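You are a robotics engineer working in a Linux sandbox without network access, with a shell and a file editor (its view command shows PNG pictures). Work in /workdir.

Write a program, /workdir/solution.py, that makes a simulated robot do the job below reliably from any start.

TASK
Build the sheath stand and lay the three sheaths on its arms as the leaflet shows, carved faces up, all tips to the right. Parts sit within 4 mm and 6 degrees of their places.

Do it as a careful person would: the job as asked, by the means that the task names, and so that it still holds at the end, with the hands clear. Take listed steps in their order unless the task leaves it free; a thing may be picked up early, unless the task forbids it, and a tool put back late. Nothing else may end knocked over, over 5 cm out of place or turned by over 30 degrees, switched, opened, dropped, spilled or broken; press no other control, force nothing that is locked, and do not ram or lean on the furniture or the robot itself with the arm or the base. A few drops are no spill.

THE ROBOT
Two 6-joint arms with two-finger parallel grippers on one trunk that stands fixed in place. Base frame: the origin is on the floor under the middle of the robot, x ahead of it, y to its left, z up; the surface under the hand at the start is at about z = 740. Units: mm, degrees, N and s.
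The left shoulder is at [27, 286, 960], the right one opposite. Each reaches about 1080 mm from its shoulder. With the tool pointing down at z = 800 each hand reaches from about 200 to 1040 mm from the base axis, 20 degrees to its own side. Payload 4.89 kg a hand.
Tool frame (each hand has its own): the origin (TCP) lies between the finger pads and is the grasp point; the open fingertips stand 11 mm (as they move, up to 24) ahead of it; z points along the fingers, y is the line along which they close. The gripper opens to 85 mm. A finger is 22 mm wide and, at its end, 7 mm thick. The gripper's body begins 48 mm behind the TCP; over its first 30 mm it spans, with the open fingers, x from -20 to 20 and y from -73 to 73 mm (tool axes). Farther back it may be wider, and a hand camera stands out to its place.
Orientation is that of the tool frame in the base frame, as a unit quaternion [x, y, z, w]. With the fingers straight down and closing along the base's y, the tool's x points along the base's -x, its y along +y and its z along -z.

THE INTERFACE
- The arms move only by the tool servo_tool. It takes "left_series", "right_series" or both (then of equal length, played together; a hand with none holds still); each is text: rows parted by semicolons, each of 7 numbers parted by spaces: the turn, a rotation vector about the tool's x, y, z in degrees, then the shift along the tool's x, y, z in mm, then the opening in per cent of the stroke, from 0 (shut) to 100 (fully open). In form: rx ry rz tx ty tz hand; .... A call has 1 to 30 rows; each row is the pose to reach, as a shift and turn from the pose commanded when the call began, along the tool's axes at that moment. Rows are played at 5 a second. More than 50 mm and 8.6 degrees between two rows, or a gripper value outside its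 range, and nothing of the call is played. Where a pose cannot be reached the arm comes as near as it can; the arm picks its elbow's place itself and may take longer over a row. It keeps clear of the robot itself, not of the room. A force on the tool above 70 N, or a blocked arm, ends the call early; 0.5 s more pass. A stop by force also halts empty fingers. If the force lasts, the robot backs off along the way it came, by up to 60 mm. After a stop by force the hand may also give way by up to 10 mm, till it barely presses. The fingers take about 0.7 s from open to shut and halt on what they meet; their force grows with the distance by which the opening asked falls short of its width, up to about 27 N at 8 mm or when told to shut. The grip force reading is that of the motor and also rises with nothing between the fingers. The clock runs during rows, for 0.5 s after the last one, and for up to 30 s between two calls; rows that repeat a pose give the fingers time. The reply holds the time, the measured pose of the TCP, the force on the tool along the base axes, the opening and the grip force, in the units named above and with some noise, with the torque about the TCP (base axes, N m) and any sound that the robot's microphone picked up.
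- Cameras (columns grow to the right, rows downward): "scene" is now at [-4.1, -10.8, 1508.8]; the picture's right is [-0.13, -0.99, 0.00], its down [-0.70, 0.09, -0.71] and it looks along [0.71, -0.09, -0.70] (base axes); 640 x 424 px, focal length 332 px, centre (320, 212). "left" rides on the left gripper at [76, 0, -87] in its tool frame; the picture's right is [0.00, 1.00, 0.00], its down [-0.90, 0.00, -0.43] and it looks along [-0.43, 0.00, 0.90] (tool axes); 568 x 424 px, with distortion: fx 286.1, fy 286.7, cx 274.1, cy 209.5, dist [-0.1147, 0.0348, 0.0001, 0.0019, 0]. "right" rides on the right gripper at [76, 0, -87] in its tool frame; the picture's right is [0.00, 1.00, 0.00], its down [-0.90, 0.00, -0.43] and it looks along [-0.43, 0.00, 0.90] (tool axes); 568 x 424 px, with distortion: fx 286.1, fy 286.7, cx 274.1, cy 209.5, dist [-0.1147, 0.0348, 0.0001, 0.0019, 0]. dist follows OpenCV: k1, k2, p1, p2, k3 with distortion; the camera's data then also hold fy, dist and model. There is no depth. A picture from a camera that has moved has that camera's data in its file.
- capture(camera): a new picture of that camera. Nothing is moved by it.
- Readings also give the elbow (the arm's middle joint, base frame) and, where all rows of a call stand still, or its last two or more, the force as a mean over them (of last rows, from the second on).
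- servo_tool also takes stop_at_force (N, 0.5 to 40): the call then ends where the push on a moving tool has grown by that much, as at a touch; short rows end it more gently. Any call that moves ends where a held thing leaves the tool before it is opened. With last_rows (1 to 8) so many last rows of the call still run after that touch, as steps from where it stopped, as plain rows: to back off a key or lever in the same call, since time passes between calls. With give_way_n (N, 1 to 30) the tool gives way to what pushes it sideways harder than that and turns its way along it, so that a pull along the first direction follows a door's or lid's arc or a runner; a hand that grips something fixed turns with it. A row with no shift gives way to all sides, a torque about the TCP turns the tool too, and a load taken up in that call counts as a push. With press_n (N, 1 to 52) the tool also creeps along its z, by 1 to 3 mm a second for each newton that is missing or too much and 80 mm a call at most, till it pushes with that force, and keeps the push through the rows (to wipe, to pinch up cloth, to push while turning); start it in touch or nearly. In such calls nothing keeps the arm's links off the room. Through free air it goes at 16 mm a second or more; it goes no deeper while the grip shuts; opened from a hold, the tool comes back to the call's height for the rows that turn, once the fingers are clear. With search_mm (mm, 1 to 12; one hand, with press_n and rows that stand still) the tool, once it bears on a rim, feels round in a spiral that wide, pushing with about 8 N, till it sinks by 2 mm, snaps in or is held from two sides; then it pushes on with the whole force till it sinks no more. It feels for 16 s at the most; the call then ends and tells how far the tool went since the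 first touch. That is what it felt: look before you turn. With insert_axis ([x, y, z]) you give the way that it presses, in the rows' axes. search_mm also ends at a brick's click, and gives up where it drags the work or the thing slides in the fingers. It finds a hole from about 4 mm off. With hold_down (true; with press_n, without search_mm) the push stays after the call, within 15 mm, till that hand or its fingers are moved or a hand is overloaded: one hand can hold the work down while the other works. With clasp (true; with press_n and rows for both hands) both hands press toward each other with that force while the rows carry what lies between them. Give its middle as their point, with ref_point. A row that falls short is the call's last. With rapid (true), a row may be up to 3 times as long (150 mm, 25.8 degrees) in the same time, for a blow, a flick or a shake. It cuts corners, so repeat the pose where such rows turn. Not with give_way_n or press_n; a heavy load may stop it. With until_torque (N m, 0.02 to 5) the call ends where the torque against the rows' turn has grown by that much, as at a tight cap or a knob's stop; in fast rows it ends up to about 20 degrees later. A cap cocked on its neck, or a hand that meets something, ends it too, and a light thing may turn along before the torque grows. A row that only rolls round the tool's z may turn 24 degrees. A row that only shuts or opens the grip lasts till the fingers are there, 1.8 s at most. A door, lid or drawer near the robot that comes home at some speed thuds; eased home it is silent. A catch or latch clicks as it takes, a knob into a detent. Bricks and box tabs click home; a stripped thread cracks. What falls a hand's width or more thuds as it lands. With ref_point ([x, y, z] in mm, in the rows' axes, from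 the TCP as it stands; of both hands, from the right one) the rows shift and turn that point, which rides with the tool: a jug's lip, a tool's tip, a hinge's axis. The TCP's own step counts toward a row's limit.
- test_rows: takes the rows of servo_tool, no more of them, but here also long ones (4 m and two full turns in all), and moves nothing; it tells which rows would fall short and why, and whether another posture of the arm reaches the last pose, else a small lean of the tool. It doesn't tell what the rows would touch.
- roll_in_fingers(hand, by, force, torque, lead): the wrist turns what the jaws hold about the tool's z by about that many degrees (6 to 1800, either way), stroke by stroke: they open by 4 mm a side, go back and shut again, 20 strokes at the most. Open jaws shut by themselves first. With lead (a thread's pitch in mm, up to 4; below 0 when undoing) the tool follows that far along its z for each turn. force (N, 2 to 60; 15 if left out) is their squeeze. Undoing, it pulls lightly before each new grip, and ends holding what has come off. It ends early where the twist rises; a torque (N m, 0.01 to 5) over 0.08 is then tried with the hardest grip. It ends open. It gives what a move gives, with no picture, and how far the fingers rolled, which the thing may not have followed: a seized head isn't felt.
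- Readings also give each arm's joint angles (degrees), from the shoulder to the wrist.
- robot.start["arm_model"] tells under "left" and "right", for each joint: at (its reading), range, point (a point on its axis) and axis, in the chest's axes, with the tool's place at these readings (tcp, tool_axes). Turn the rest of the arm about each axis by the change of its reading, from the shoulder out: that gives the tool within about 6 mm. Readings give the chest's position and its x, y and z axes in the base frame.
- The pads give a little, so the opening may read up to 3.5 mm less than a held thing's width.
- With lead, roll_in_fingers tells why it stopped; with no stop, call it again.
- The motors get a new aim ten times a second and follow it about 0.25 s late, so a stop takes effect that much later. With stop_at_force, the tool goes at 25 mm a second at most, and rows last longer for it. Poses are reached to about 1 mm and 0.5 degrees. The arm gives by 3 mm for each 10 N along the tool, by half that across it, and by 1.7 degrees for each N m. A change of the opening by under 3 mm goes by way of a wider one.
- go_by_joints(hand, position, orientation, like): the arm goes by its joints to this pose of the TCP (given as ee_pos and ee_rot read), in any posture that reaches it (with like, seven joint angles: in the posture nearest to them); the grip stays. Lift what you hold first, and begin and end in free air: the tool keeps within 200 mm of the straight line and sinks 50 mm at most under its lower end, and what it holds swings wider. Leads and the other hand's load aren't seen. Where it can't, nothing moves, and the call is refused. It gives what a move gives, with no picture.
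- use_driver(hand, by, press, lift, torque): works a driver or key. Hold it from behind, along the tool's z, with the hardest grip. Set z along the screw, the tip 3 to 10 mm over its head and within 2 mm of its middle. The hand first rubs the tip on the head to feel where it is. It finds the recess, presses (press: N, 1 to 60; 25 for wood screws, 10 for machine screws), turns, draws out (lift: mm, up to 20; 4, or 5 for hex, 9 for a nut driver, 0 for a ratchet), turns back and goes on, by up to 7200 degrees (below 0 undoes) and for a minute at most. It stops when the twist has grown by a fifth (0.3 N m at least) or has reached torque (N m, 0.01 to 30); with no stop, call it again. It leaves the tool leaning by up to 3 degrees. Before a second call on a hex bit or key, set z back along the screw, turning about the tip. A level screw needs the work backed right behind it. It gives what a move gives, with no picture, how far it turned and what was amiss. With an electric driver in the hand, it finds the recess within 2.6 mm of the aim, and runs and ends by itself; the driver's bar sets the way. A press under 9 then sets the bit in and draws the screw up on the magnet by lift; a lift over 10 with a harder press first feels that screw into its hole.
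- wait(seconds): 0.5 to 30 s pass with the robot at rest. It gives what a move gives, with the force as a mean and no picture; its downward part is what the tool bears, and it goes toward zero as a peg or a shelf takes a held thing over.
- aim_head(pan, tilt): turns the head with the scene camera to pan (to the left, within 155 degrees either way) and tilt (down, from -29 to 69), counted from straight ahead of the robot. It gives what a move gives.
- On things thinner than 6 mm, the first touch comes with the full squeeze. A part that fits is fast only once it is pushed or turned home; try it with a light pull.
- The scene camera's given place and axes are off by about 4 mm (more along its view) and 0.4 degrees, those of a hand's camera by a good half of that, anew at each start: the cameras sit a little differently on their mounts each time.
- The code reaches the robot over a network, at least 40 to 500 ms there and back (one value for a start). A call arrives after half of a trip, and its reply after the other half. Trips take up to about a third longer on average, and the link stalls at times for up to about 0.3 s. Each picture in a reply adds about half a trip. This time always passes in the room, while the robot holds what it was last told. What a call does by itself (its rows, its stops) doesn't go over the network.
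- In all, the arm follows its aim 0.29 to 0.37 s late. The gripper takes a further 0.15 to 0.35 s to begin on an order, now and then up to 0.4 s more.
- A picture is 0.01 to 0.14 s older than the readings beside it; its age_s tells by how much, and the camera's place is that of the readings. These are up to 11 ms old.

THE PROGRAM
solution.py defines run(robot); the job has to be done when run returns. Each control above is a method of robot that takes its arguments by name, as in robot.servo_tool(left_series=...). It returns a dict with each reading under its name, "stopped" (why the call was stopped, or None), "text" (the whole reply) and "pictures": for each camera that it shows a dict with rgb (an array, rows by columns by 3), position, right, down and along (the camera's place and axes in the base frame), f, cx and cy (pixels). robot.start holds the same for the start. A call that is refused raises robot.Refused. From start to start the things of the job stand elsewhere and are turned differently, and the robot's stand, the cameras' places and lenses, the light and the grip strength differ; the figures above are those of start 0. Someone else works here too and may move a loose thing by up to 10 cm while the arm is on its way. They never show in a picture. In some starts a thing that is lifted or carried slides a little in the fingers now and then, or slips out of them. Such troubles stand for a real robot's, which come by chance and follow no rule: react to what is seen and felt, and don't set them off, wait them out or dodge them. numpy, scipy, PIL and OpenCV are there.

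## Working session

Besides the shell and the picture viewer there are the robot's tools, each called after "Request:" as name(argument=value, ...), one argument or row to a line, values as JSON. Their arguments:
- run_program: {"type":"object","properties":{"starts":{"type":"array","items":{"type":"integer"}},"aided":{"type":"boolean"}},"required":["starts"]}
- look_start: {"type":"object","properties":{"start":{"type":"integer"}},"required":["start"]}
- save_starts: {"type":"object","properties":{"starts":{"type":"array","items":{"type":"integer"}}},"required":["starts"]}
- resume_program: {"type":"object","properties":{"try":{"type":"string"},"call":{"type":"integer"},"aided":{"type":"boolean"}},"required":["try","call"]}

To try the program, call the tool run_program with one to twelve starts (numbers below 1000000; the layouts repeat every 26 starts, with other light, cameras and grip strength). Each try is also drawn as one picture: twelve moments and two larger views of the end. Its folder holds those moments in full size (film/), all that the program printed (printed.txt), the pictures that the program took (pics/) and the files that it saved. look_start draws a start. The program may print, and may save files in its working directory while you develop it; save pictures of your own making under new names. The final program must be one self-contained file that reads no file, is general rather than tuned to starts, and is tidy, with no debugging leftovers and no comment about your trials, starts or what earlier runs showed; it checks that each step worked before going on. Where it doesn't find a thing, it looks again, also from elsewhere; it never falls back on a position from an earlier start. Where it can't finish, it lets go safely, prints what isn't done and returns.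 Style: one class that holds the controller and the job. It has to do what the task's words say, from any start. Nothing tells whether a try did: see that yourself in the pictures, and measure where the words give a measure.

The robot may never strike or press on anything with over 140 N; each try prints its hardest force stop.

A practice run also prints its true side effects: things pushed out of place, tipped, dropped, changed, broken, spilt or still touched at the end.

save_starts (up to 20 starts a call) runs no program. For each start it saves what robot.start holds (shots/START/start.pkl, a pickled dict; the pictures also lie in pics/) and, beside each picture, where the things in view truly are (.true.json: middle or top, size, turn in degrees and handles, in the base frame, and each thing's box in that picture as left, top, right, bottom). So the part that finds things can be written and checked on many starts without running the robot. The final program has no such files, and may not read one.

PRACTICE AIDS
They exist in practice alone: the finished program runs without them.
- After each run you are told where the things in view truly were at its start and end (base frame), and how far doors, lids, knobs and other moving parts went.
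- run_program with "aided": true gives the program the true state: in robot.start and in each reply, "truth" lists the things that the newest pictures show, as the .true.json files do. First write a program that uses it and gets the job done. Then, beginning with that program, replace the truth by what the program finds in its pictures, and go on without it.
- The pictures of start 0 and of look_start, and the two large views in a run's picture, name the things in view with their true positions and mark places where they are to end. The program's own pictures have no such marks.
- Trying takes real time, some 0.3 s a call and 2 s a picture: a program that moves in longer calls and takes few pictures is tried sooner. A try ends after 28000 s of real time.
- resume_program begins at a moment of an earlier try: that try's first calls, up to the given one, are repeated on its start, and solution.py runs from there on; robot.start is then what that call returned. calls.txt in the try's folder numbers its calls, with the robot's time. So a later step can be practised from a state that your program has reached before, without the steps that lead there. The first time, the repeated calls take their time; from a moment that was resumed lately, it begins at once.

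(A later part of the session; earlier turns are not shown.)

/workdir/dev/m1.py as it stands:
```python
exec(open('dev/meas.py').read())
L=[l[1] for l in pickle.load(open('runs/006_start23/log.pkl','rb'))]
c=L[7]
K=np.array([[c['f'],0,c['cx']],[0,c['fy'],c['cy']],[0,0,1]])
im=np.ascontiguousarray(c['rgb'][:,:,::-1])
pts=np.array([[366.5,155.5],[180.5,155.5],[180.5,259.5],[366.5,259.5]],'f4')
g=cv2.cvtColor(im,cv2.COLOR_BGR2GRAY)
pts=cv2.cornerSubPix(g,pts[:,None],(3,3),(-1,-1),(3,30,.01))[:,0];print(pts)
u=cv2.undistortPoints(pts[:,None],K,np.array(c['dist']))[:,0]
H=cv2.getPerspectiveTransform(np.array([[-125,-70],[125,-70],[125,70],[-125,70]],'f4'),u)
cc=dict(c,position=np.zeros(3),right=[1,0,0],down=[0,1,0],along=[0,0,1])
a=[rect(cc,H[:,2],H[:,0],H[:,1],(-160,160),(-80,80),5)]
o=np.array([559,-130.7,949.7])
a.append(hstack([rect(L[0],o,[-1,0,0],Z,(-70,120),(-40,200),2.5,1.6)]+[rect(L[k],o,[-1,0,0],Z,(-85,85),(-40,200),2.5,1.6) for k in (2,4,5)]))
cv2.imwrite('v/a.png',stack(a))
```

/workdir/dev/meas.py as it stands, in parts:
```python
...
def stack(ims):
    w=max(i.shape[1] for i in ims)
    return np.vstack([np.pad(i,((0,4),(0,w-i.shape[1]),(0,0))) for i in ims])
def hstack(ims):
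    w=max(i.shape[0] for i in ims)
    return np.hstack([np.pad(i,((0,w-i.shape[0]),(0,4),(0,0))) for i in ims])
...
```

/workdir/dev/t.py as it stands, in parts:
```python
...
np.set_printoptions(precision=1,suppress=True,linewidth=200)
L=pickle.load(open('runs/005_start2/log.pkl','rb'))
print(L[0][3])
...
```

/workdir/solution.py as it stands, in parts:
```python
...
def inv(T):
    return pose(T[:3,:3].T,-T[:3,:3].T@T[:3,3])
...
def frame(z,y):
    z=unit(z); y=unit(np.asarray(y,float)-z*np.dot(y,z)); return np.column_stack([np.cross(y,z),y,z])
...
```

View /workdir/v/a.png

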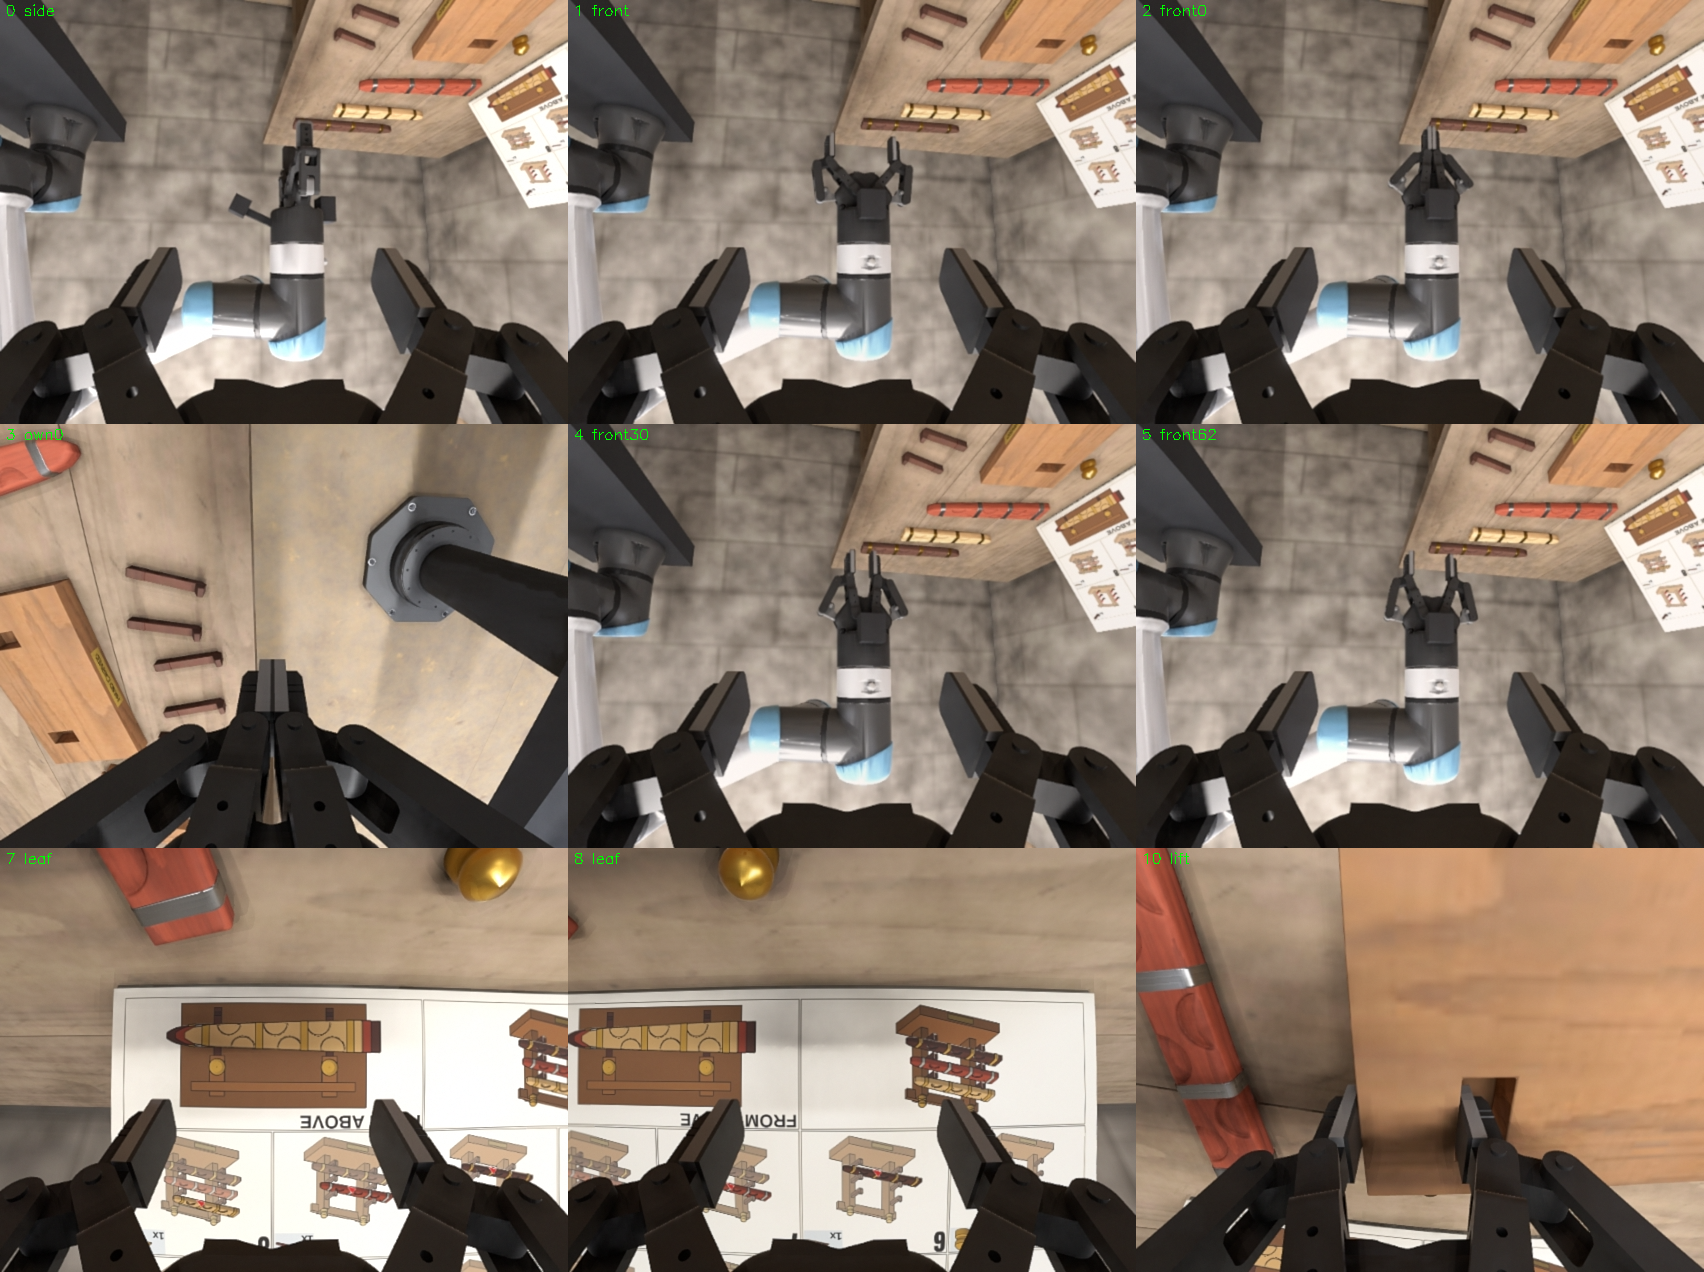

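```bash
cd /workdir; sed -i 's/cornerSubPix(g,pts\[:,None\]/cornerSubPix(g,pts.reshape(-1,1,2).copy()/; s/undistortPoints(pts\[:,None\]/undistortPoints(pts.reshape(-1,1,2).copy()/' dev/m1.py; rm v/a.png; python3 dev/m1.py
```

```text
[[365.8507  155.40599]
 [180.8621  154.61607]
 [179.51279 258.3967 ]
 [366.0172  259.48016]]
```

View /workdir/v/a.png

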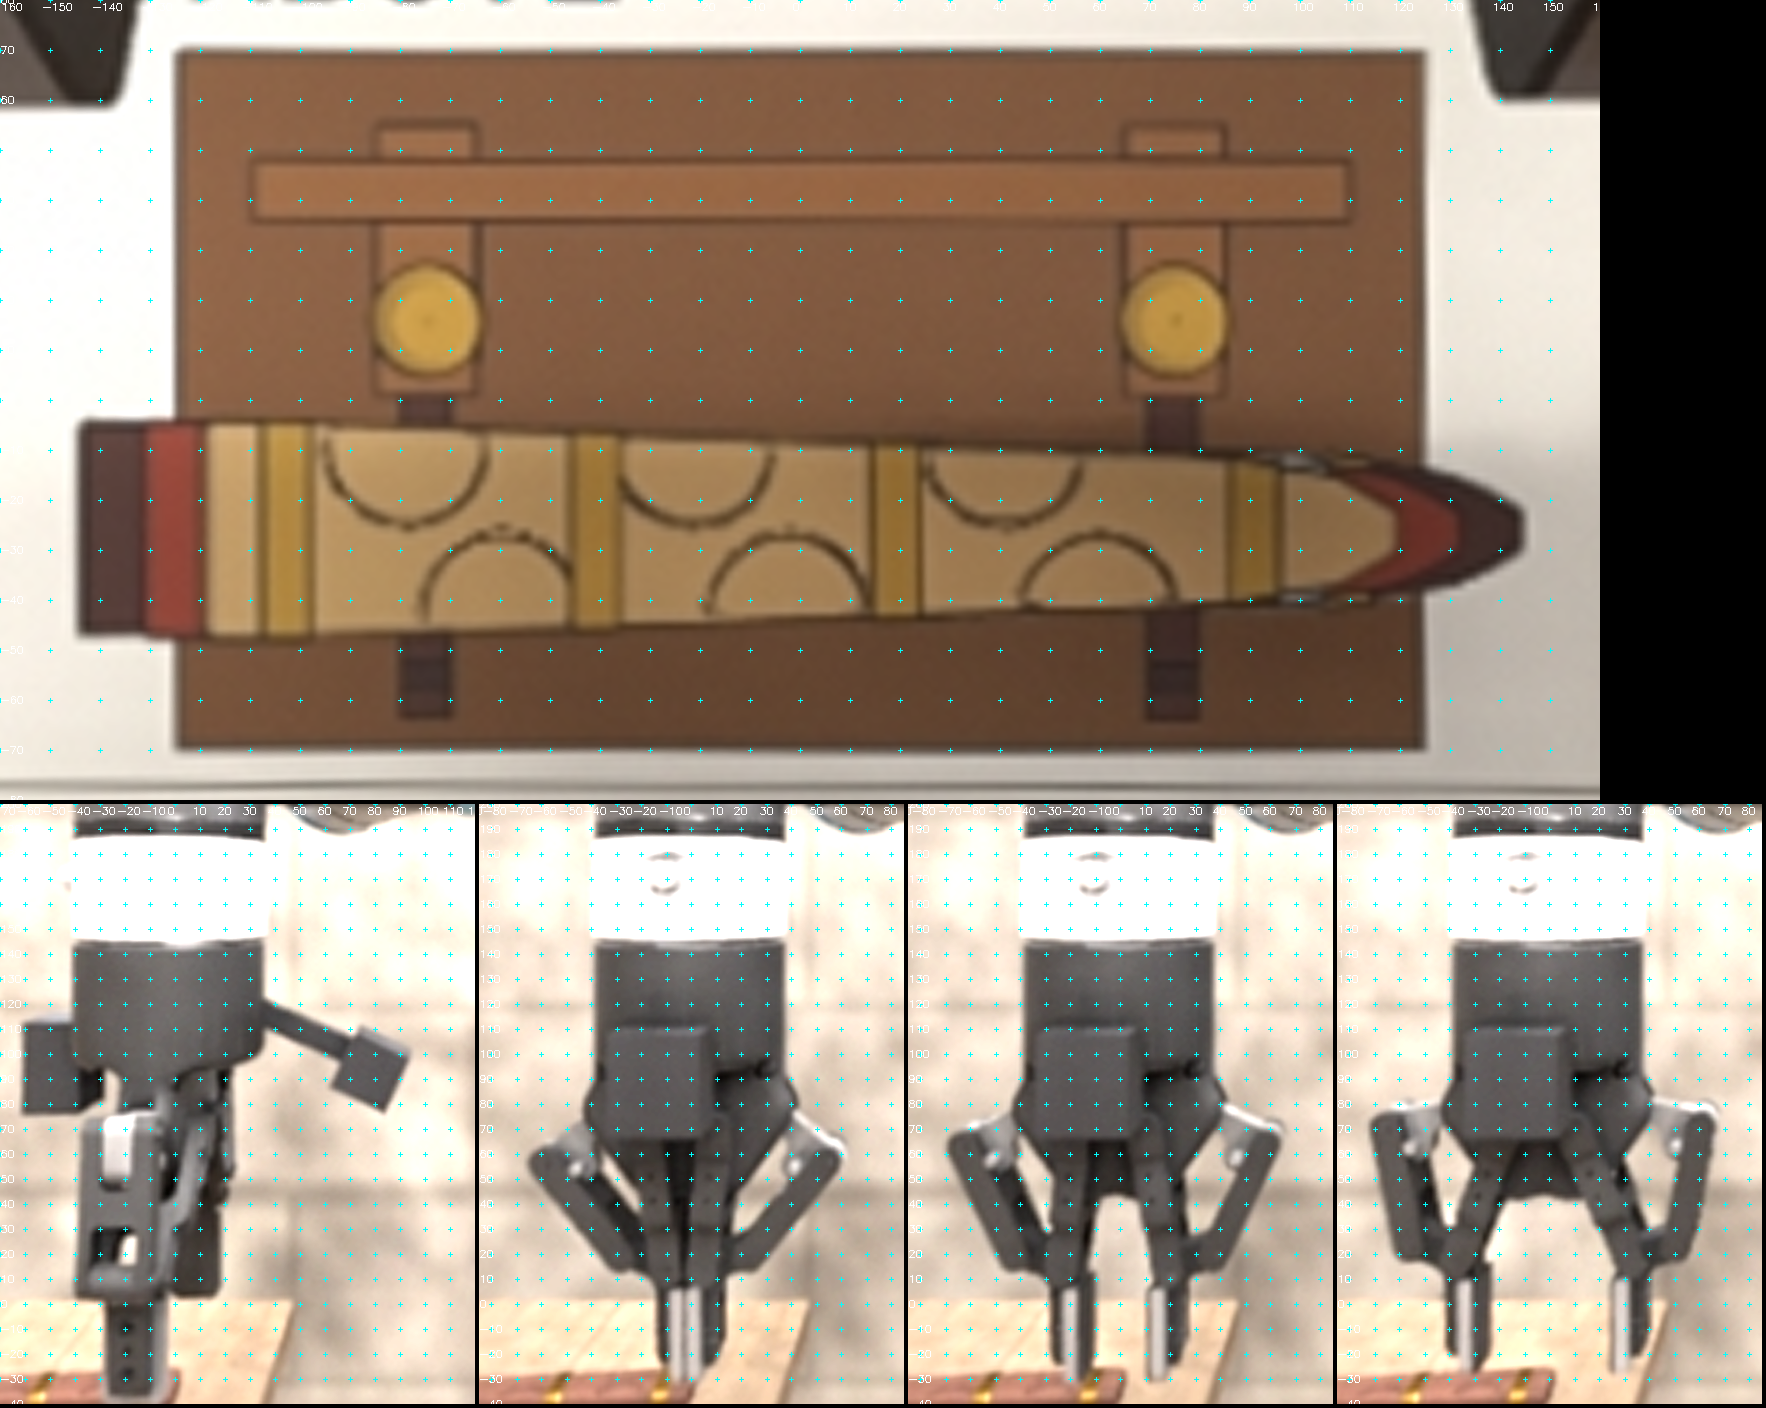

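```bash
cd /workdir; mkdir -p src
cat > src/10_geom.py <<'E'


# ---------------------------------------------------------------- poses and boxes

EX, EY, EZ = np.eye(3)


def unit(v):
    v = np.asarray(v, float)
    return v / np.maximum(np.linalg.norm(v, axis=-1, keepdims=True), 1e-9)


def pose(shift=(0, 0, 0), turn=(0, 0, 0)):
    """4x4 pose from a shift and a rotation vector in degrees (or a 3x3 matrix)."""
    T = np.eye(4)
    turn = np.asarray(turn, float)
    T[:3, :3] = turn if turn.ndim == 2 else cv2.Rodrigues(np.radians(turn))[0]
    T[:3, 3] = shift
    return T


def inverse(T):
    return np.linalg.inv(T)


def turn_of(T):
    """Rotation vector of a pose, in degrees."""
    return Rotation.from_matrix(T[..., :3, :3]).as_rotvec(degrees=True)


def apart(A, B):
    """Distance and angle between two poses."""
    D = inverse(A) @ B
    return np.linalg.norm(D[..., :3, 3], axis=-1), np.linalg.norm(turn_of(D), axis=-1)


def shifted(T, shift):
    """The pose moved along the base axes."""
    T = T.copy()
    T[..., :3, 3] += shift
    return T


def between(A, B, share):
    """The pose that lies the given share of the way from A to B."""
    R = A[:3, :3] @ pose(turn=turn_of(inverse(A) @ B) * share)[:3, :3]
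    return pose(A[:3, 3] + (B[:3, 3] - A[:3, 3]) * share, R)


def facing(z, y, at=(0, 0, 0)):
    """Pose with the given z axis and a y axis as near as can be to the given one."""
    z = unit(z)
    y = unit(y - z * np.dot(y, z))
    return pose(at, np.column_stack([np.cross(y, z), y, z]))


def heading(degrees):
    return np.array([np.cos(np.radians(degrees)), np.sin(np.radians(degrees)), 0.0])


def carry(T, points):
    return points @ T[:3, :3].T + T[:3, 3]


def box(x, y, z, T=np.eye(4)):
    """A box from its ranges, as a 3x5 array: axes, middle, half sizes."""
    span = np.array([x, y, z], float)
    return np.column_stack([T[:3, :3], carry(T, span.mean(1)), np.abs(span[:, 1] - span[:, 0]) / 2])


def bar(a, b, half_x, half_thick):
    """A box from a to b, which lie in a plane of constant x."""
    a, b = np.asarray(a, float), np.asarray(b, float)
    T = facing(b - a, np.cross(b - a, EX), a)
    return box((-half_x, half_x), (-half_thick, half_thick), (0, np.linalg.norm(b - a)), T)


def drum(radius, z, T=np.eye(4)):
    """Three boxes that together are close to a cylinder about z."""
    return [box((-radius, radius), (-.55 * radius, .55 * radius), z, T @ pose(turn=EZ * a))
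            for a in (0, 60, 120)]


def placed(T, boxes):
    """Boxes (k, 3, 5) carried by one pose, or by each of several: (..., k, 3, 5)."""
    out = T[..., None, :3, :3] @ boxes
    out[..., 3] += T[..., None, :3, 3]
    out[..., 4] = boxes[..., 4]
    return out


def separation(a, b):
    """Gap between the boxes of each pair along their best separating axis; below 0 if they overlap."""
    ax, bx = a[:, :, :3].transpose(0, 2, 1), b[:, :, :3].transpose(0, 2, 1)
    crossed = np.cross(ax[:, :, None], bx[:, None]).reshape(-1, 9, 3)
    length = np.linalg.norm(crossed, axis=2, keepdims=True)
    axes = np.concatenate([ax, bx, np.where(length > 1e-3, crossed / (length + 1e-12), ax[:, :1])], 1)
    extent = np.abs(axes @ a[:, :, :3]) @ a[:, :, 4:] + np.abs(axes @ b[:, :, :3]) @ b[:, :, 4:]
    return (np.abs(axes @ (a[:, :, 3:4] - b[:, :, 3:4])) - extent)[..., 0].max(1)


def gaps(movers, fixed, limit=30.0):
    """Least gap, up to the limit, between each set of boxes (n, k, 3, 5) and the fixed boxes."""
    result = np.full(len(movers), float(limit))
    if not len(fixed) or not len(movers):
        return result
    flat = movers.reshape(-1, 3, 5)
    extents = [(np.abs(b[:, :, :3]) @ b[:, :, 4:])[..., 0] for b in (flat, fixed)]
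    near = np.ones((len(flat), len(fixed)), bool)
    for k in range(3):
        near &= (np.abs(flat[:, k, 3, None] - fixed[:, k, 3])
                 < extents[0][:, k, None] + extents[1][:, k] + limit)
    i, j = np.nonzero(near)
    for s in range(0, len(i), 20000):
        ii, jj = i[s:s + 20000], j[s:s + 20000]
        np.minimum.at(result, ii // movers.shape[1], separation(flat[ii], fixed[jj]))
    return result


def hidden(points, eye, boxes, grow=0.0):
    """Which points have a box between themselves and the eye."""
    if not len(boxes) or not len(points):
        return np.zeros(len(points), bool)
    axes, half = boxes[:, :, :3], np.maximum(boxes[:, None, :, 4] + grow, 0.1)
    start = (eye - boxes[:, None, :, 3]) @ axes
    ray = (points - eye) @ axes
    ray = np.where(np.abs(ray) < 1e-9, 1e-9, ray)
    one, two = (-half - start) / ray, (half - start) / ray
    enter, leave = np.minimum(one, two).max(2), np.maximum(one, two).min(2)
    return ((enter < leave) & (enter < 1) & (enter > 0)).any(0)
E
cat > src/20_shapes.py <<'E'


# ---------------------------------------------------------------- the kit

SMOOTH, RIDGE, GROOVE = 0, 1, 2


def loft(rings, crease=50.0):
    """Edges of a solid made of polygons stacked along their normal: (from, to, normal, normal, kind)."""
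    rings = np.asarray(rings, float)
    axis = unit(rings[-1].mean(0) - rings[0].mean(0))
    if np.cross(rings[0], np.roll(rings[0], -1, 0)).sum(0) @ axis < 0:
        rings = rings[:, ::-1]
    ahead = np.roll(rings, -1, 1)
    sides = unit(np.cross(ahead[1:] - rings[:-1], rings[1:] - ahead[:-1]))
    cap = np.broadcast_to(axis, sides[:1].shape)
    faces = np.concatenate([-cap, sides, cap])
    found = []
    for a, b, n, m in chain(
            zip(*(v.reshape(-1, 3) for v in (rings, ahead, faces[:-1], faces[1:]))),
            zip(*(v.reshape(-1, 3) for v in (rings[1:], rings[:-1], sides, np.roll(sides, 1, 1))))):
        sharp = n @ m < np.cos(np.radians(crease))
        found.append((a, b, n, m, SMOOTH if not sharp else RIDGE if np.cross(n, m) @ (b - a) > 0 else GROOVE))
    return found


def prism(outline, axis, half):
    """Edges of a polygon, given in the other two axes, drawn out along an axis."""
    return loft([np.insert(np.array(outline, float), axis, side, axis=1) for side in (-half, half)], 25)


def lathe(profile, at=(0, 0, 0), sides=16):
    """Edges of a round solid about z, from (radius, z) pairs."""
    return loft([[heading(360 * k / sides) * r + EZ * z + at for k in range(sides)] for r, z in profile], 70)


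def rim(middle, u, v):
    """Edges round a rectangular hole with half sides u and v, in a face that looks along u x v."""
    middle, u, v = (np.asarray(w, float) for w in (middle, u, v))
    corners = [middle + u + v, middle - u + v, middle - u - v, middle + u - v]
    normal = unit(np.cross(u, v))
    return [(corners[k - 1], corners[k], normal, normal, RIDGE) for k in range(4)]


def shape(kind, edges, boxes, step):
    """A part's model: points along its edges, and the boxes that fill it."""
    rows = []
    for a, b, n, m, sharpness in edges:
        length = np.linalg.norm(b - a)
        count = max(1, int(round(length / step)))
        rows += [[*(a + (b - a) * (k + .5) / count), *unit(b - a), *n, *m, sharpness, length / count / step]
                 for k in range(count)]
    rows, boxes = np.array(rows), np.array(boxes)
    corners = np.array([b[:, 3] + b[:, :3] @ (b[:, 4] * s) for b in boxes for s in product((-1, 1), repeat=3)])
    return Record(kind=kind, points=rows[:, :3], along=rows[:, 3:6], normals=(rows[:, 6:9], rows[:, 9:12]),
                  sharpness=rows[:, 12], share=np.minimum(rows[:, 13], 1), boxes=boxes, corners=corners,
                  half=np.abs(corners).max(0))
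E
cat > dev/kit0.py <<'E'
D=dict(bl=125,bw=70,bh=14,mx=75,my=28,mw=10.5,ml=20.5,
 uw=27,ut=10,ush=-93,utop=101,tw=20,sl0=7.7,sl1=20.3,sd=13,dy=-12,dr=4,h0=-52,h1=6,h2=64,hw=5.6,hh=6.4,
 rl=110,rt=6,rh=13,n0=64.3,n1=85.7,nd=0,
 pw=5.2,pl=43,pb=-11.5,pt=0.5,pk=11.5,ph0=-37.5,ph1=-32.5,pc0=-37,pc1=-6,pline=22.5,
 f0=11,f1=11,fz1=-6,f2=7.5,fz2=-2,f3=9.5,fz3=1,f4=10.5,fz4=5,f5=8.5,fz5=10,f6=4.5,fz6=13,
 s0=21.5,s1=14,s2=11,s3=3.5,sa=34,sb=18,t0=9.7,t1=9.7,t2=8,t3=4,sc=5)
def kit(D):
    d=Record(**D);K={}
    K['base']=shape('base',prism([(-d.bl,-d.bw),(d.bl,-d.bw),(d.bl,d.bw),(-d.bl,d.bw)],2,d.bh)+rim((d.mx,d.my,d.bh),EX*d.mw,EY*d.ml)+rim((-d.mx,d.my,d.bh),EX*d.mw,EY*d.ml),[box((-125,125),(-70,70),(-14,14))],4)
    out=[(-d.tw,-113),(d.tw,-113),(d.tw,d.ush),(d.uw,d.ush),(d.uw,d.utop),(d.sl1,d.utop),(d.sl1,d.utop-d.sd),(d.sl0,d.utop-d.sd),(d.sl0,d.utop),(-d.uw,d.utop),(-d.uw,d.ush),(-d.tw,d.ush)]
    K['upright']=shape('upright',prism(out,0,d.ut)+lathe([(d.dr,d.utop),(d.dr,111),(d.dr-1.5,113)],(0,d.dy,0),12)+sum([rim((0,-d.uw,h),EX*d.hw,EZ*d.hh) for h in(d.h0,d.h1,d.h2)],[]),
       [box((-10,10),(-20,20),(-113,-93)),box((-10,10),(-27,27),(-93,88)),box((-10,10),(-27,7.7),(88,101)),box((-10,10),(20.3,27),(88,101)),box((-3,3),(-15,-9),(101,113))],3)
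    out=[(-d.rl,d.rh),(-d.rl,-d.rh),(-d.n1,-d.rh),(-d.n1,d.nd),(-d.n0,d.nd),(-d.n0,-d.rh),(d.n0,-d.rh),(d.n0,d.nd),(d.n1,d.nd),(d.n1,-d.rh),(d.rl,-d.rh),(d.rl,d.rh)]
    K['rail']=shape('rail',prism(out,1,d.rt),[box((-110,110),(-6,6),(0,13)),box((-64,64),(-6,6),(-13,0)),box((-110,-86),(-6,6),(-13,0)),box((86,110),(-6,6),(-13,0))],3)
    out=[(d.pl,d.pb),(d.pl,d.pt),(d.ph1,d.pt),(d.ph0,d.pk),(-d.pl,d.pk),(-d.pl,d.pc1),(d.pc0,d.pb)]
    K['arm']=shape('arm',prism(out,0,d.pw),[box((-5,5),(-37,43),(-11.5,.5)),box((-5,5),(-43,-36),(-6,11.5))],2)
    K['finial']=shape('finial',lathe([(d.f0,-14.5),(d.f1,d.fz1),(d.f2,d.fz2),(d.f3,d.fz3),(d.f4,d.fz4),(d.f5,d.fz5),(d.f6,d.fz6),(.3,14.5)],sides=24),[box((-5,5),(-5,5),(-14,12))],2)
    for n,L in(('dark',145),('red',132.5),('pale',120)):
        rings=[]
        for x,w,t in((-L,d.s0,d.t0),(L-d.sa,d.s1,d.t1),(L-d.sb,d.s2,d.t2),(L,d.s3,d.t3)):
            c=d.sc*min(t/9.7,w/14)
            rings.append([(x,sy*(w-c*(1-np.cos(a))),sz*(t-c*(1-np.sin(a)))) for sy,sz,an in((1,1,(0,45,90)),(-1,1,(90,45,0)),(-1,-1,(0,45,90)),(1,-1,(90,45,0))) for a in np.radians(an)])
        K[n]=shape(n,loft(rings,60),[box((-L,L-30),(-12,12),(-7,7))],4)
    return K
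E
cat > src/30_vision.py <<'E'


# ---------------------------------------------------------------- pictures

def project(view, local):
    """Pixel places of points given in the camera's frame."""
    depth = np.maximum(local[..., 2], 1.0)
    x, y = local[..., 0] / depth, local[..., 1] / depth
    k1, k2, p1, p2, k3 = view.dist
    r = np.minimum(x * x + y * y, 3.0)
    gain = 1 + r * (k1 + r * (k2 + r * k3))
    return np.stack([(x * gain + 2 * p1 * x * y + p2 * (r + 2 * x * x)) * view.fx + view.cx,
                     (y * gain + 2 * p2 * x * y + p1 * (r + 2 * y * y)) * view.fy + view.cy], -1)


def within(view, pixels, margin=3):
    rows, columns = view.rgb.shape[:2]
    return ((pixels > margin) & (pixels < np.array([columns, rows]) - 1 - margin)).all(-1)


def sample(image, pixels):
    """The image's values at an (n, m) array of pixel places."""
    pixels = pixels.astype(np.float32)
    return cv2.remap(image, pixels[..., 0], pixels[..., 1], cv2.INTER_LINEAR, borderMode=cv2.BORDER_REPLICATE)


def edges_seen(model, T, eye, screens):
    """Indices of the model's edge points that show from the eye when the part stands at T."""
    local = carry(inverse(T), eye)
    sight = unit(local - model.points)
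    one, two = ((n * sight).sum(1) for n in model.normals)
    most, least = np.maximum(one, two), np.minimum(one, two)
    outline = (most > 0) & (least <= 0)
    shown = np.select([model.sharpness == SMOOTH, model.sharpness == RIDGE],
                      [outline, outline & (most > .1) | (least > .15)], least > .15)
    index = np.nonzero(shown & (np.abs((model.along * sight).sum(1)) < .95))[0]
    index = index[~hidden(model.points[index], local, model.boxes, -0.4)]
    return index[~hidden(carry(T, model.points[index]), eye, screens, 0.5)]


def edge_lines(view, model, T, index):
    """For edge points of a part at T in the camera's frame: place, pixel, and normal in the picture."""
    local = carry(T, model.points[index])
    pixels = project(view, local)
    along = unit(project(view, local + model.along[index] @ T[:3, :3].T) - pixels)
    return local, pixels, np.stack([-along[:, 1], along[:, 0]], 1)


def nearest_edges(view, pixels, normals, reach):
    """Offset along each normal to the likeliest edge in the picture, and how clear that edge is."""
    steps = np.arange(-reach - 1.5, reach + 1.75, 0.5)
    line = pixels[:, None] + normals[:, None] * steps[:, None]
    side = np.stack([normals[:, 1], -normals[:, 0]], 1)[:, None]
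    profile = sum(sample(view.soft, line + side * k) for k in (-1, 0, 1)) / 3
    slope = np.linalg.norm(profile[:, 4:] - profile[:, :-4], axis=2)
    level = np.linalg.norm(profile.mean(1), axis=1, keepdims=True) + 30
    steps, before, here, after = steps[3:-3], slope[:, :-2], slope[:, 1:-1], slope[:, 2:]
    clear = np.where((here >= before) & (here > after), 1 - np.exp(-(here / level / 0.09) ** 2), 0)
    best = (clear * (here / level) ** .3 * np.exp(-(steps / reach) ** 2)).argmax(1)
    pick = np.arange(len(best)), best
    bend = np.minimum(before[pick] - 2 * here[pick] + after[pick], -1e-6)
    return steps[best] + np.clip((before[pick] - after[pick]) / bend / 4, -.3, .3), clear[pick]


def edge_rows(view, model, T, index, reach):
    """Misfits of the edges in pixels, their weights, and their change with the part's and camera's pose."""
    local, pixels, normals = edge_lines(view, model, T, index)
    offset, clear = nearest_edges(view, pixels, normals, reach)
    inside = within(view, pixels) & (local[:, 2] > 30)
    pull = np.stack([((project(view, local + e * .1) - pixels) * normals).sum(1) * 10 for e in np.eye(3)], 1)
    own = pull @ T[:3, :3]
    return Record(offset=offset, clear=clear, share=model.share[index] * inside, pixels=pixels, normals=normals,
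                  by_part=np.hstack([own, np.radians(np.cross(model.points[index], own))]),
                  by_camera=-np.hstack([pull, np.radians(np.cross(local, pull))]))
E
cat > src/00_head.py <<'E'
from itertools import chain, product
from types import SimpleNamespace as Record

import cv2
import numpy as np
from scipy.spatial.transform import Rotation
E
cat > dev/fitdims.py <<'E'
import pickle,sys
for f in('src/00_head.py','src/10_geom.py','src/20_shapes.py','src/30_vision.py','dev/kit0.py'): exec(open(f).read())
np.set_printoptions(precision=2,suppress=True,linewidth=200)
def mkview(c,hand):
    R=np.column_stack([c['right'],c['down'],c['along']]);u,_,v=np.linalg.svd(R)
    return Record(rgb=c['rgb'],soft=cv2.GaussianBlur(c['rgb'].astype('f4'),(0,0),.6),T=pose(c['position'],u@v),fx=c['f'],fy=c['fy'],cx=c['cx'],cy=c['cy'],dist=c['dist'],hand=hand)
MOUNT=pose([76,0,-87],np.column_stack([[0,1,0],[-.9024,0,-.431],[-.431,0,.9024]]))
G=np.array([box((-13,13),(s*41,s*54),(-30,13)) for s in(1,-1)]+[box((-22,22),(s*25,s*75),(-80,-24)) for s in(1,-1)]+[box((-34,34),(-45,45),(-140,-46))])
views=[]
for i,l in enumerate(pickle.load(open('runs/005_start2/log.pkl','rb'))): 
    views.append(mkview(l[1],'right' if i<13 else 'left')); views[-1].i=i
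for i,l in enumerate(pickle.load(open('runs/004_start2/log.pkl','rb'))):
    if i>=7: views.append(mkview(l[1],'right' if i<11 else 'left')); views[-1].i=100+i
def up(c,yaw,flip): return facing(heading(yaw),heading(yaw+90)*flip,c)
parts=[('base',pose([896,-27,754],EZ*-93)),('upright',up([739,219,750],0.3,1)),('upright',up([755,344,750],17,-1)),('rail',pose([720,494,753],EZ*-37)),
 ('finial',pose([1004,246,754.5])),('finial',pose([940,220,754.5])),('finial',pose([891,168,754.5])),('dark',pose([951,-389,750],EZ*-3)),('red',pose([761,-226,750],EZ*-176)),('pale',pose([855,-316,750],EZ*180))]
for x,y,a in((646,144,-73),(760,131,-100),(759,74,-105),(712,9,-69),(745,-85,-79),(720,-156,63)): parts.append(('arm',pose([x,y,751.5],EZ*a)))
P=[Record(kind=k,T=T) for k,T in parts]
C={'left':np.eye(4),'right':np.eye(4)}
K=kit(D)
free=[k for k in D if k not in('pline','bl','bw','bh','pb')]
def present(j,v): return not((j==5 and v.i<100 and v.i>10) or (j==6 and (v.i>=100 or v.i<17)))
D0=dict(D)
for it,reach in enumerate((8,8,6,5,4,3,2.5,2,2,2,2,2,2,2)):
    dims=it>=4
    K=kit(D); KD=[]
    if dims:
        for k in free:
            K2=kit(dict(D,**{k:D[k]+1e-3})); KD.append({n:((K2[n].points-K[n].points)/1e-3 if K2[n].points.shape==K[n].points.shape else 0*K[n].points) for n in K})
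    n=12+6*len(P)+len(free);H=np.zeros((n,n));g=np.zeros(n);tot=[]
    for v in views:
        cam=v.T@C[v.hand]; v.dbg=[]
        for j,p in enumerate(P):
            if not present(j,v): continue
            scr=np.concatenate([placed(q.T,K[q.kind].boxes) for jj,q in enumerate(P) if q is not p and present(jj,v)]+[placed(v.T@inverse(MOUNT),G)])
            idx=edges_seen(K[p.kind],p.T,cam[:3,3],scr)
            if len(idx)<5: continue
            r=edge_rows(v,K[p.kind],inverse(cam)@p.T,idx,reach)
            w=r.clear*r.share/(1+(r.offset/(reach/4))**2)**2
            J=np.zeros((len(idx),n));o=0 if v.hand=='left' else 6
            J[:,o:o+6]=r.by_camera;J[:,12+6*j:18+6*j]=r.by_part
            for k,kd in enumerate(KD): J[:,12+6*len(P)+k]=(r.by_part[:,:3]*kd[p.kind][idx]).sum(1)
            H+=J.T@(J*w[:,None]);g+=J.T@(w*r.offset);tot.append(r.offset[(r.share>0)&(r.clear>.5)]);v.dbg.append(r)
    pr=np.r_[[.1]*3,[10]*3,[.1]*3,[10]*3,np.zeros(6*len(P))+.01,np.ones(len(free))*(.3 if dims else 1e6)]
    H+=np.diag(pr)
    for j,p in enumerate(P):
        u=p.T[2,:3];s=12+6*j
        H[s+3:s+6,s+3:s+6]+=(np.eye(3)-np.outer(u,u))*1e6+np.outer(u,u)*(1e6 if p.kind=='finial' else 0)
        H[s:s+3,s:s+3]+=np.outer(u,u)*(1e6 if p.kind in('base','arm') else .1)
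    x=np.linalg.solve(H,g)
    for o,h in((0,'left'),(6,'right')): C[h]=C[h]@pose(x[o:o+3],x[o+3:o+6])
    for j,p in enumerate(P): p.T=p.T@pose(x[12+6*j:15+6*j],x[15+6*j:18+6*j])
    for k,name in enumerate(free): D[name]+=x[12+6*len(P)+k]
    print(it,np.median(np.abs(np.concatenate(tot))))
for h in C: print(h,C[h][:3,3],turn_of(C[h]))
for p,(k,T) in zip(P,parts): print(k,p.T[:3,3],p.T[:3,3]-T[:3,3],turn_of(p.T@inverse(T))[2].round(2))
print({k:round(float(v),2) for k,v in D.items()})
def draw(v,s=3):
    im=cv2.resize(v.rgb[:,:,::-1],None,fx=s,fy=s,interpolation=cv2.INTER_CUBIC)
    for r in v.dbg:
        for q,o,c in zip(r.pixels,r.offset,r.clear):
            cv2.circle(im,tuple(int(a) for a in np.clip((q+.5)*s-.5,-99,9999).round()),1,(0,255,0) if abs(o)<.5 and c>.3 else (255,0,0) if c<=.3 else (0,0,255),-1)
    return im
V={v.i:v for v in views}
cv2.imwrite('v/a.png',np.vstack([np.hstack([draw(V[a])[s:s+480,t:t+850] for a,s,t in row]) for row in(((17,250,280),(19,400,350)),((6,350,400),(9,400,600)),((13,400,300),(113,300,300)))]))
E
time python3 dev/fitdims.py
```

```text
0 1.7072968482971191
1 0.9591575190424919
2 0.586713083088398
3 0.5213329773396254
4 0.4590006675571203
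5 0.3322054371237755
6 0.2958627939224243
7 0.2795421779155731
8 0.2734766975045204
9 0.2681259959936142
10 0.26524170488119125
11 0.2573515623807907
12 0.2564180716872215
13 0.25485004484653473
left [-1.56  1.4   1.01] [ 0.02 -0.11 -0.25]
right [ 0.14 -0.1   0.69] [ 0.29  0.   -0.05]
base [896.52 -26.89 754.  ] [ 0.52  0.11 -0.  ] -0.37
upright [738.95 218.63 749.74] [-0.05 -0.37 -0.26] -0.68
upright [754.59 343.7  749.65] [-0.41 -0.3  -0.35] 0.22
rail [719.93 494.45 752.98] [-0.07  0.45 -0.02] 0.25
finial [1003.85  245.98  756.48] [-0.15 -0.02  1.98] 0.0
finial [939.86 220.34 756.56] [-0.14  0.34  2.06] 0.0
finial [890.28 167.25 756.21] [-0.72 -0.75  1.71] -0.0
dark [ 951.72 -389.19  749.66] [ 0.72 -0.19 -0.34] 0.47
red [ 755.57 -226.25  749.76] [-5.43 -0.25 -0.24] -0.18
pale [ 851.28 -316.35  750.42] [-3.72 -0.35  0.42] -0.42
arm [645.62 143.82 751.5 ] [-0.38 -0.18 -0.  ] -0.05
arm [759.22 131.17 751.5 ] [-0.78  0.17  0.  ] -0.24
arm [759.06  74.19 751.5 ] [ 0.06  0.19 -0.  ] 0.33
arm [711.74   8.73 751.5 ] [-0.26 -0.27  0.  ] 0.33
arm [745.57 -85.13 751.5 ] [ 0.57 -0.13 -0.  ] -0.47
arm [ 720.04 -156.31  751.5 ] [ 0.04 -0.31 -0.  ] -0.04
{'bl': 125.0, 'bw': 70.0, 'bh': 14.0, 'mx': 74.87, 'my': 27.66, 'mw': 10.39, 'ml': 20.38, 'uw': 26.74, 'ut': 9.88, 'ush': -92.85, 'utop': 101.77, 'tw': 19.58, 'sl0': 7.36, 'sl1': 20.64, 'sd': 13.0, 'dy': -12.25, 'dr': 4.01, 'h0': -51.51, 'h1': 7.97, 'h2': 63.03, 'hw': 5.53, 'hh': 6.51, 'rl': 109.96, 'rt': 5.99, 'rh': 12.23, 'n0': 64.3, 'n1': 85.86, 'nd': -0.0, 'pw': 4.76, 'pl': 42.66, 'pb': -11.5, 'pt': 0.21, 'pk': 10.97, 'ph0': -36.64, 'ph1': -32.06, 'pc0': -38.61, 'pc1': -4.37, 'pline': 22.5, 'f0': 10.91, 'f1': 10.88, 'fz1': -8.21, 'f2': 8.55, 'fz2': -3.25, 'f3': 10.83, 'fz3': 2.07, 'f4': 10.82, 'fz4': 5.86, 'f5': 8.5, 'fz5': 10.0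, 'f6': 4.5, 'fz6': 13.0, 's0': 21.68, 's1': 14.61, 's2': 10.83, 's3': 1.52, 'sa': 37.7, 'sb': 16.3, 't0': 9.2, 't1': 8.75, 't2': 8.11, 't3': 5.76, 'sc': 3.36}
real	1m34.428s
user	1m53.340s
sys	0m0.352s
```

View /workdir/v/a.png

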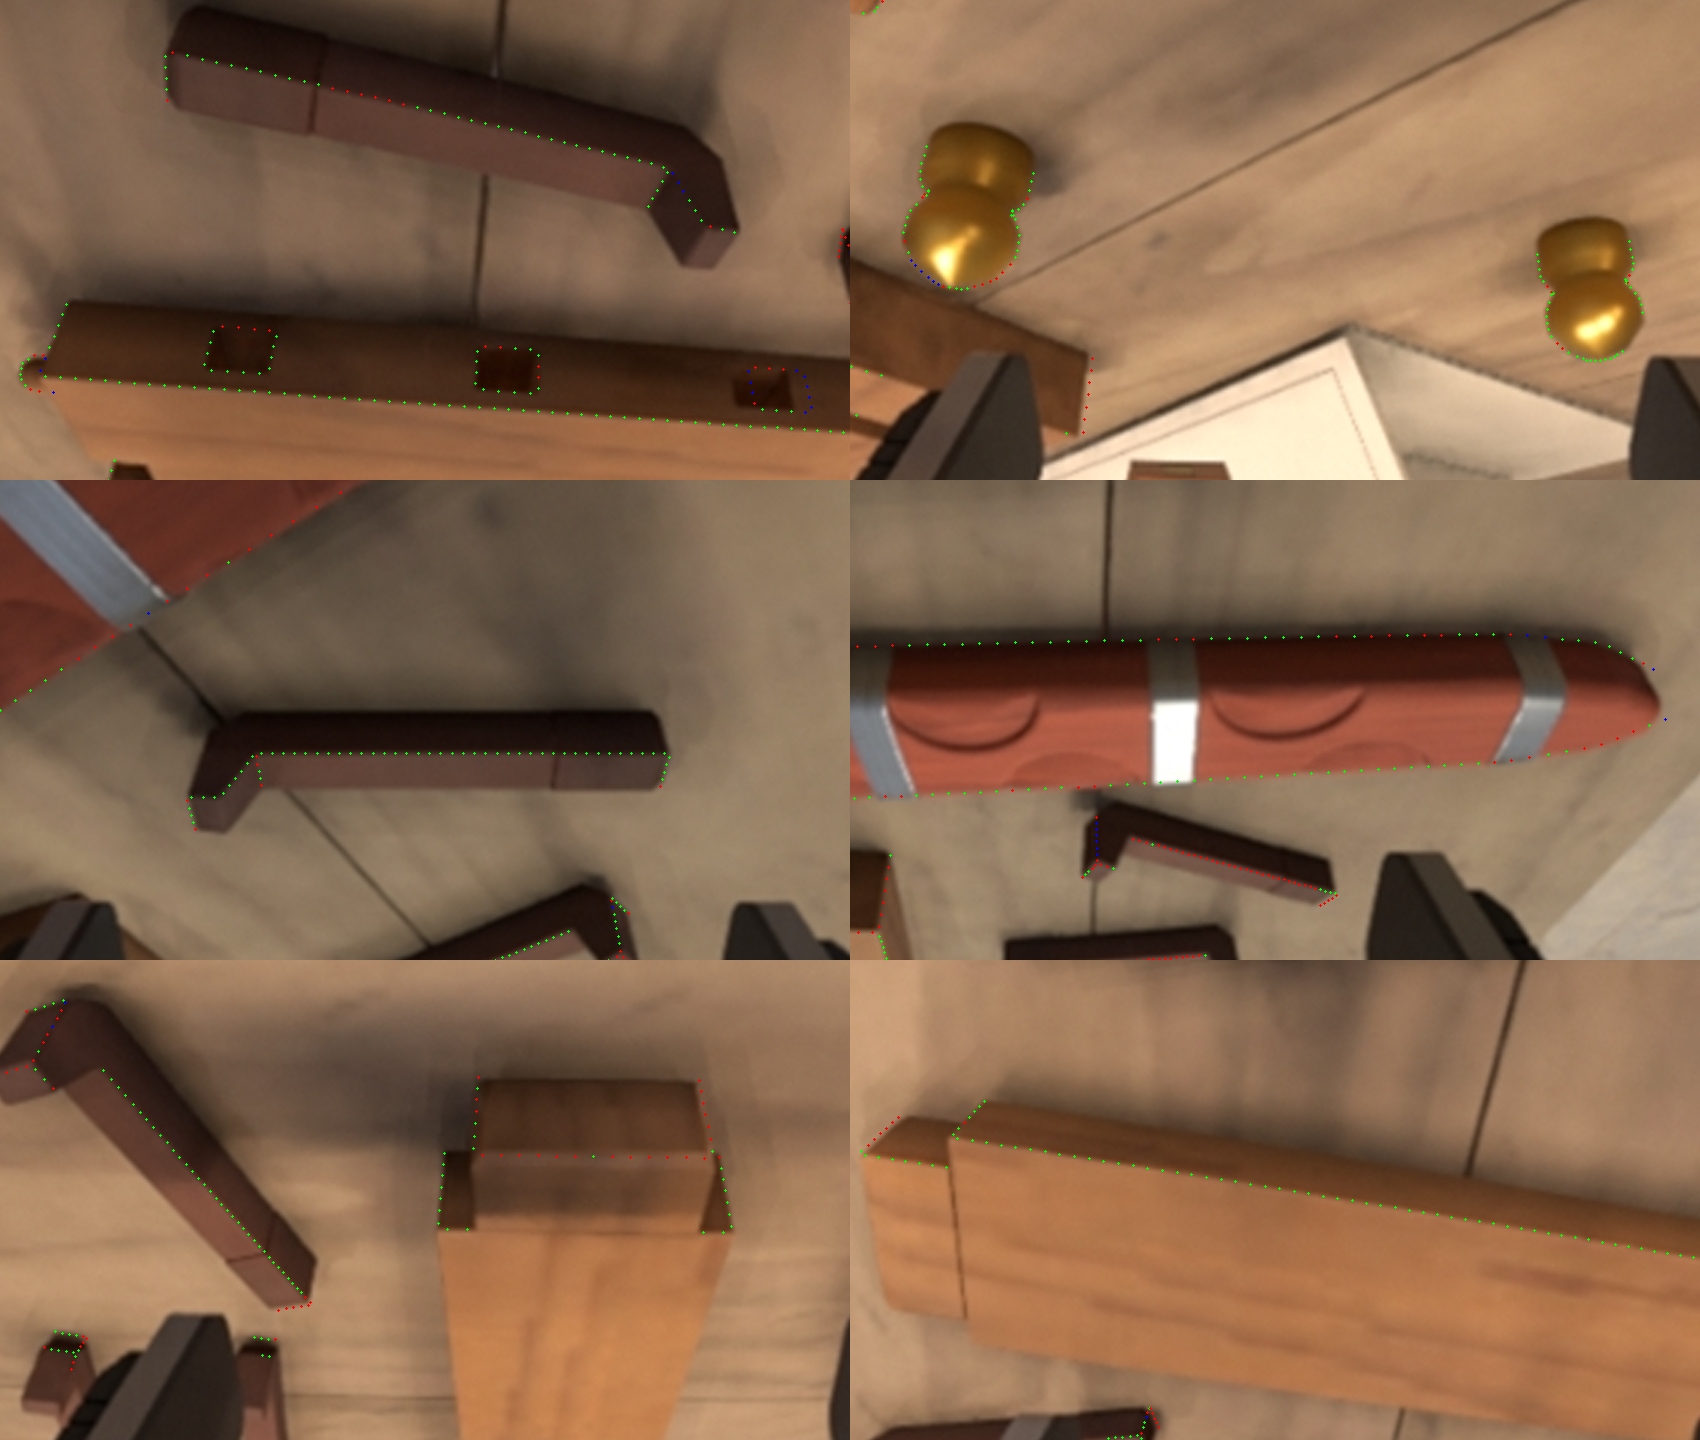

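```bash
cd /workdir; python3 - <<'E'
s=open('src/20_shapes.py').read()
s=s.replace("(rings[1:], rings[:-1], sides, np.roll(sides, 1, 1))","(rings[:-1], rings[1:], sides, np.roll(sides, 1, 1))").replace("np.cross(n, m) @ (b - a) > 0","np.cross(n, m) @ (b - a) < 0")
open('src/20_shapes.py','w').write(s)
s=open('dev/kit0.py').read()
s=s.replace("h0=-52,h1=6,h2=64","h0=-47,h1=8,h2=63").replace("utop=101","utop=102").replace("sc=5)","sc=3.5,bw_=5,b0=.056,b1=.325,b2=.58,b3=.89,f7=1)")
s=s.replace("K[n]=shape(n,loft(rings,60),","""bands=[(np.array([-L+2*L*b+e,-(d.s0+(d.s1-d.s0)*b)+4,sz*d.t0]),np.array([-L+2*L*b+e,(d.s0+(d.s1-d.s0)*b)-4,sz*d.t0]),EZ*sz,EZ*sz,RIDGE) for b in(d.b0,d.b1,d.b2,d.b3) for e in(-d.bw_,d.bw_) for sz in(1,-1)]
        K[n]=shape(n,loft(rings,60)+bands,""").replace("(.3,14.5)","(d.f7,14.5)").replace("fz1=-6,f2=7.5,fz2=-2,f3=9.5,fz3=1,f4=10.5,fz4=5,f5=8.5,fz5=10,f6=4.5,fz6=13","fz1=-6,f2=8.5,fz2=-1.5,f3=10.8,fz3=3.5,f4=10.5,fz4=7,f5=8,fz5=10.5,f6=4.5,fz6=13")
open('dev/kit0.py','w').write(s)
s=open('dev/fitdims.py').read()
s=s.replace("KD=[]\n    if dims:","KD=KD if it>4 and it!=9 else []\n    if dims and not KD:").replace("*kd[p.kind][idx]).sum(1)","*kd[p.kind][idx]).sum(1) if len(kd[p.kind])==len(K[p.kind].points) else 0").replace("in('base','arm') else .1","in('base','arm','finial') else .1")
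open('dev/fitdims.py','w').write(s)
E
export OPENBLAS_NUM_THREADS=1; time python3 dev/fitdims.py
```

```text
0 1.6235542595386505
1 0.8455806225538254
2 0.5737994387745857
3 0.49760418687947094
4 0.4671350959688425
5 0.34069013595581055
6 0.32821569591760635
7 0.3186162859201431
8 0.3153473436832428
9 0.3134184628725052
10 0.2957863360643387
11 0.2849742993712425
12 0.28043749183416367
13 0.2786375433206558
left [-1.67  0.95  1.35] [-0.02 -0.07 -0.22]
right [ 0.27 -0.71  0.93] [ 0.18 -0.03 -0.03]
base [896.72 -26.93 754.  ] [ 0.72  0.07 -0.  ] -0.37
upright [739.27 218.58 749.45] [ 0.27 -0.42 -0.55] -0.72
upright [754.82 343.92 749.57] [-0.18 -0.08 -0.43] 0.21
rail [719.63 494.15 752.47] [-0.37  0.15 -0.53] 0.22
finial [1003.84  245.98  754.5 ] [-0.16 -0.02  0.  ] -0.0
finial [939.99 220.34 754.5 ] [-0.01  0.34 -0.  ] 0.0
finial [890.33 167.39 754.5 ] [-0.67 -0.61  0.  ] -0.0
dark [ 952.95 -389.68  749.64] [ 1.95 -0.68 -0.36] 0.49
red [ 759.63 -226.    749.44] [-1.37 -0.   -0.56] -0.27
pale [ 854.52 -316.54  749.95] [-0.48 -0.54 -0.05] -0.44
arm [645.68 143.81 751.5 ] [-0.32 -0.19 -0.  ] -0.17
arm [759.52 131.1  751.5 ] [-0.48  0.1   0.  ] -0.26
arm [759.55  74.2  751.5 ] [0.55 0.2  0.  ] 0.35
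arm [712.16   8.98 751.5 ] [ 0.16 -0.02  0.  ] 0.31
arm [745.53 -85.13 751.5 ] [ 0.53 -0.13 -0.  ] -0.41
arm [ 719.7  -156.21  751.5 ] [-0.3  -0.21  0.  ] -0.04
{'bl': 125.0, 'bw': 70.0, 'bh': 14.0, 'mx': 74.72, 'my': 27.39, 'mw': 10.26, 'ml': 20.36, 'uw': 26.9, 'ut': 9.88, 'ush': -93.2, 'utop': 101.17, 'tw': 19.89, 'sl0': 7.63, 'sl1': 20.43, 'sd': 12.85, 'dy': -12.13, 'dr': 3.94, 'h0': -47.48, 'h1': 7.7, 'h2': 62.62, 'hw': 5.55, 'hh': 6.52, 'rl': 109.47, 'rt': 5.82, 'rh': 12.53, 'n0': 64.03, 'n1': 86.02, 'nd': 0.63, 'pw': 4.93, 'pl': 42.63, 'pb': -11.5, 'pt': -0.01, 'pk': 10.78, 'ph0': -37.18, 'ph1': -32.3, 'pc0': -36.3, 'pc1': -5.0, 'pline': 22.5, 'f0': 11.05, 'f1': 10.85, 'fz1': -6.59, 'f2': 8.55, 'fz2': -1.46, 'f3': 10.82, 'fz3': 3.63, 'f4': 10.79, 'fz4': 7.66, 'f5': 7.24, 'fz5': 12.57, 'f6': 4.48, 'fz6': 13.18, 's0': 21.75, 's1': 14.51, 's2': 10.84, 's3': 3.41, 'sa': 34.57, 'sb': 16.88, 't0': 9.77, 't1': 9.11, 't2': 9.02, 't3': 4.74, 'sc': 3.53, 'bw_': 4.87, 'b0': 0.06, 'b1': 0.32, 'b2': 0.58, 'b3': 0.89, 'f7': 1.58}
real	0m46.670s
user	0m46.297s
sys	0m0.312s
```

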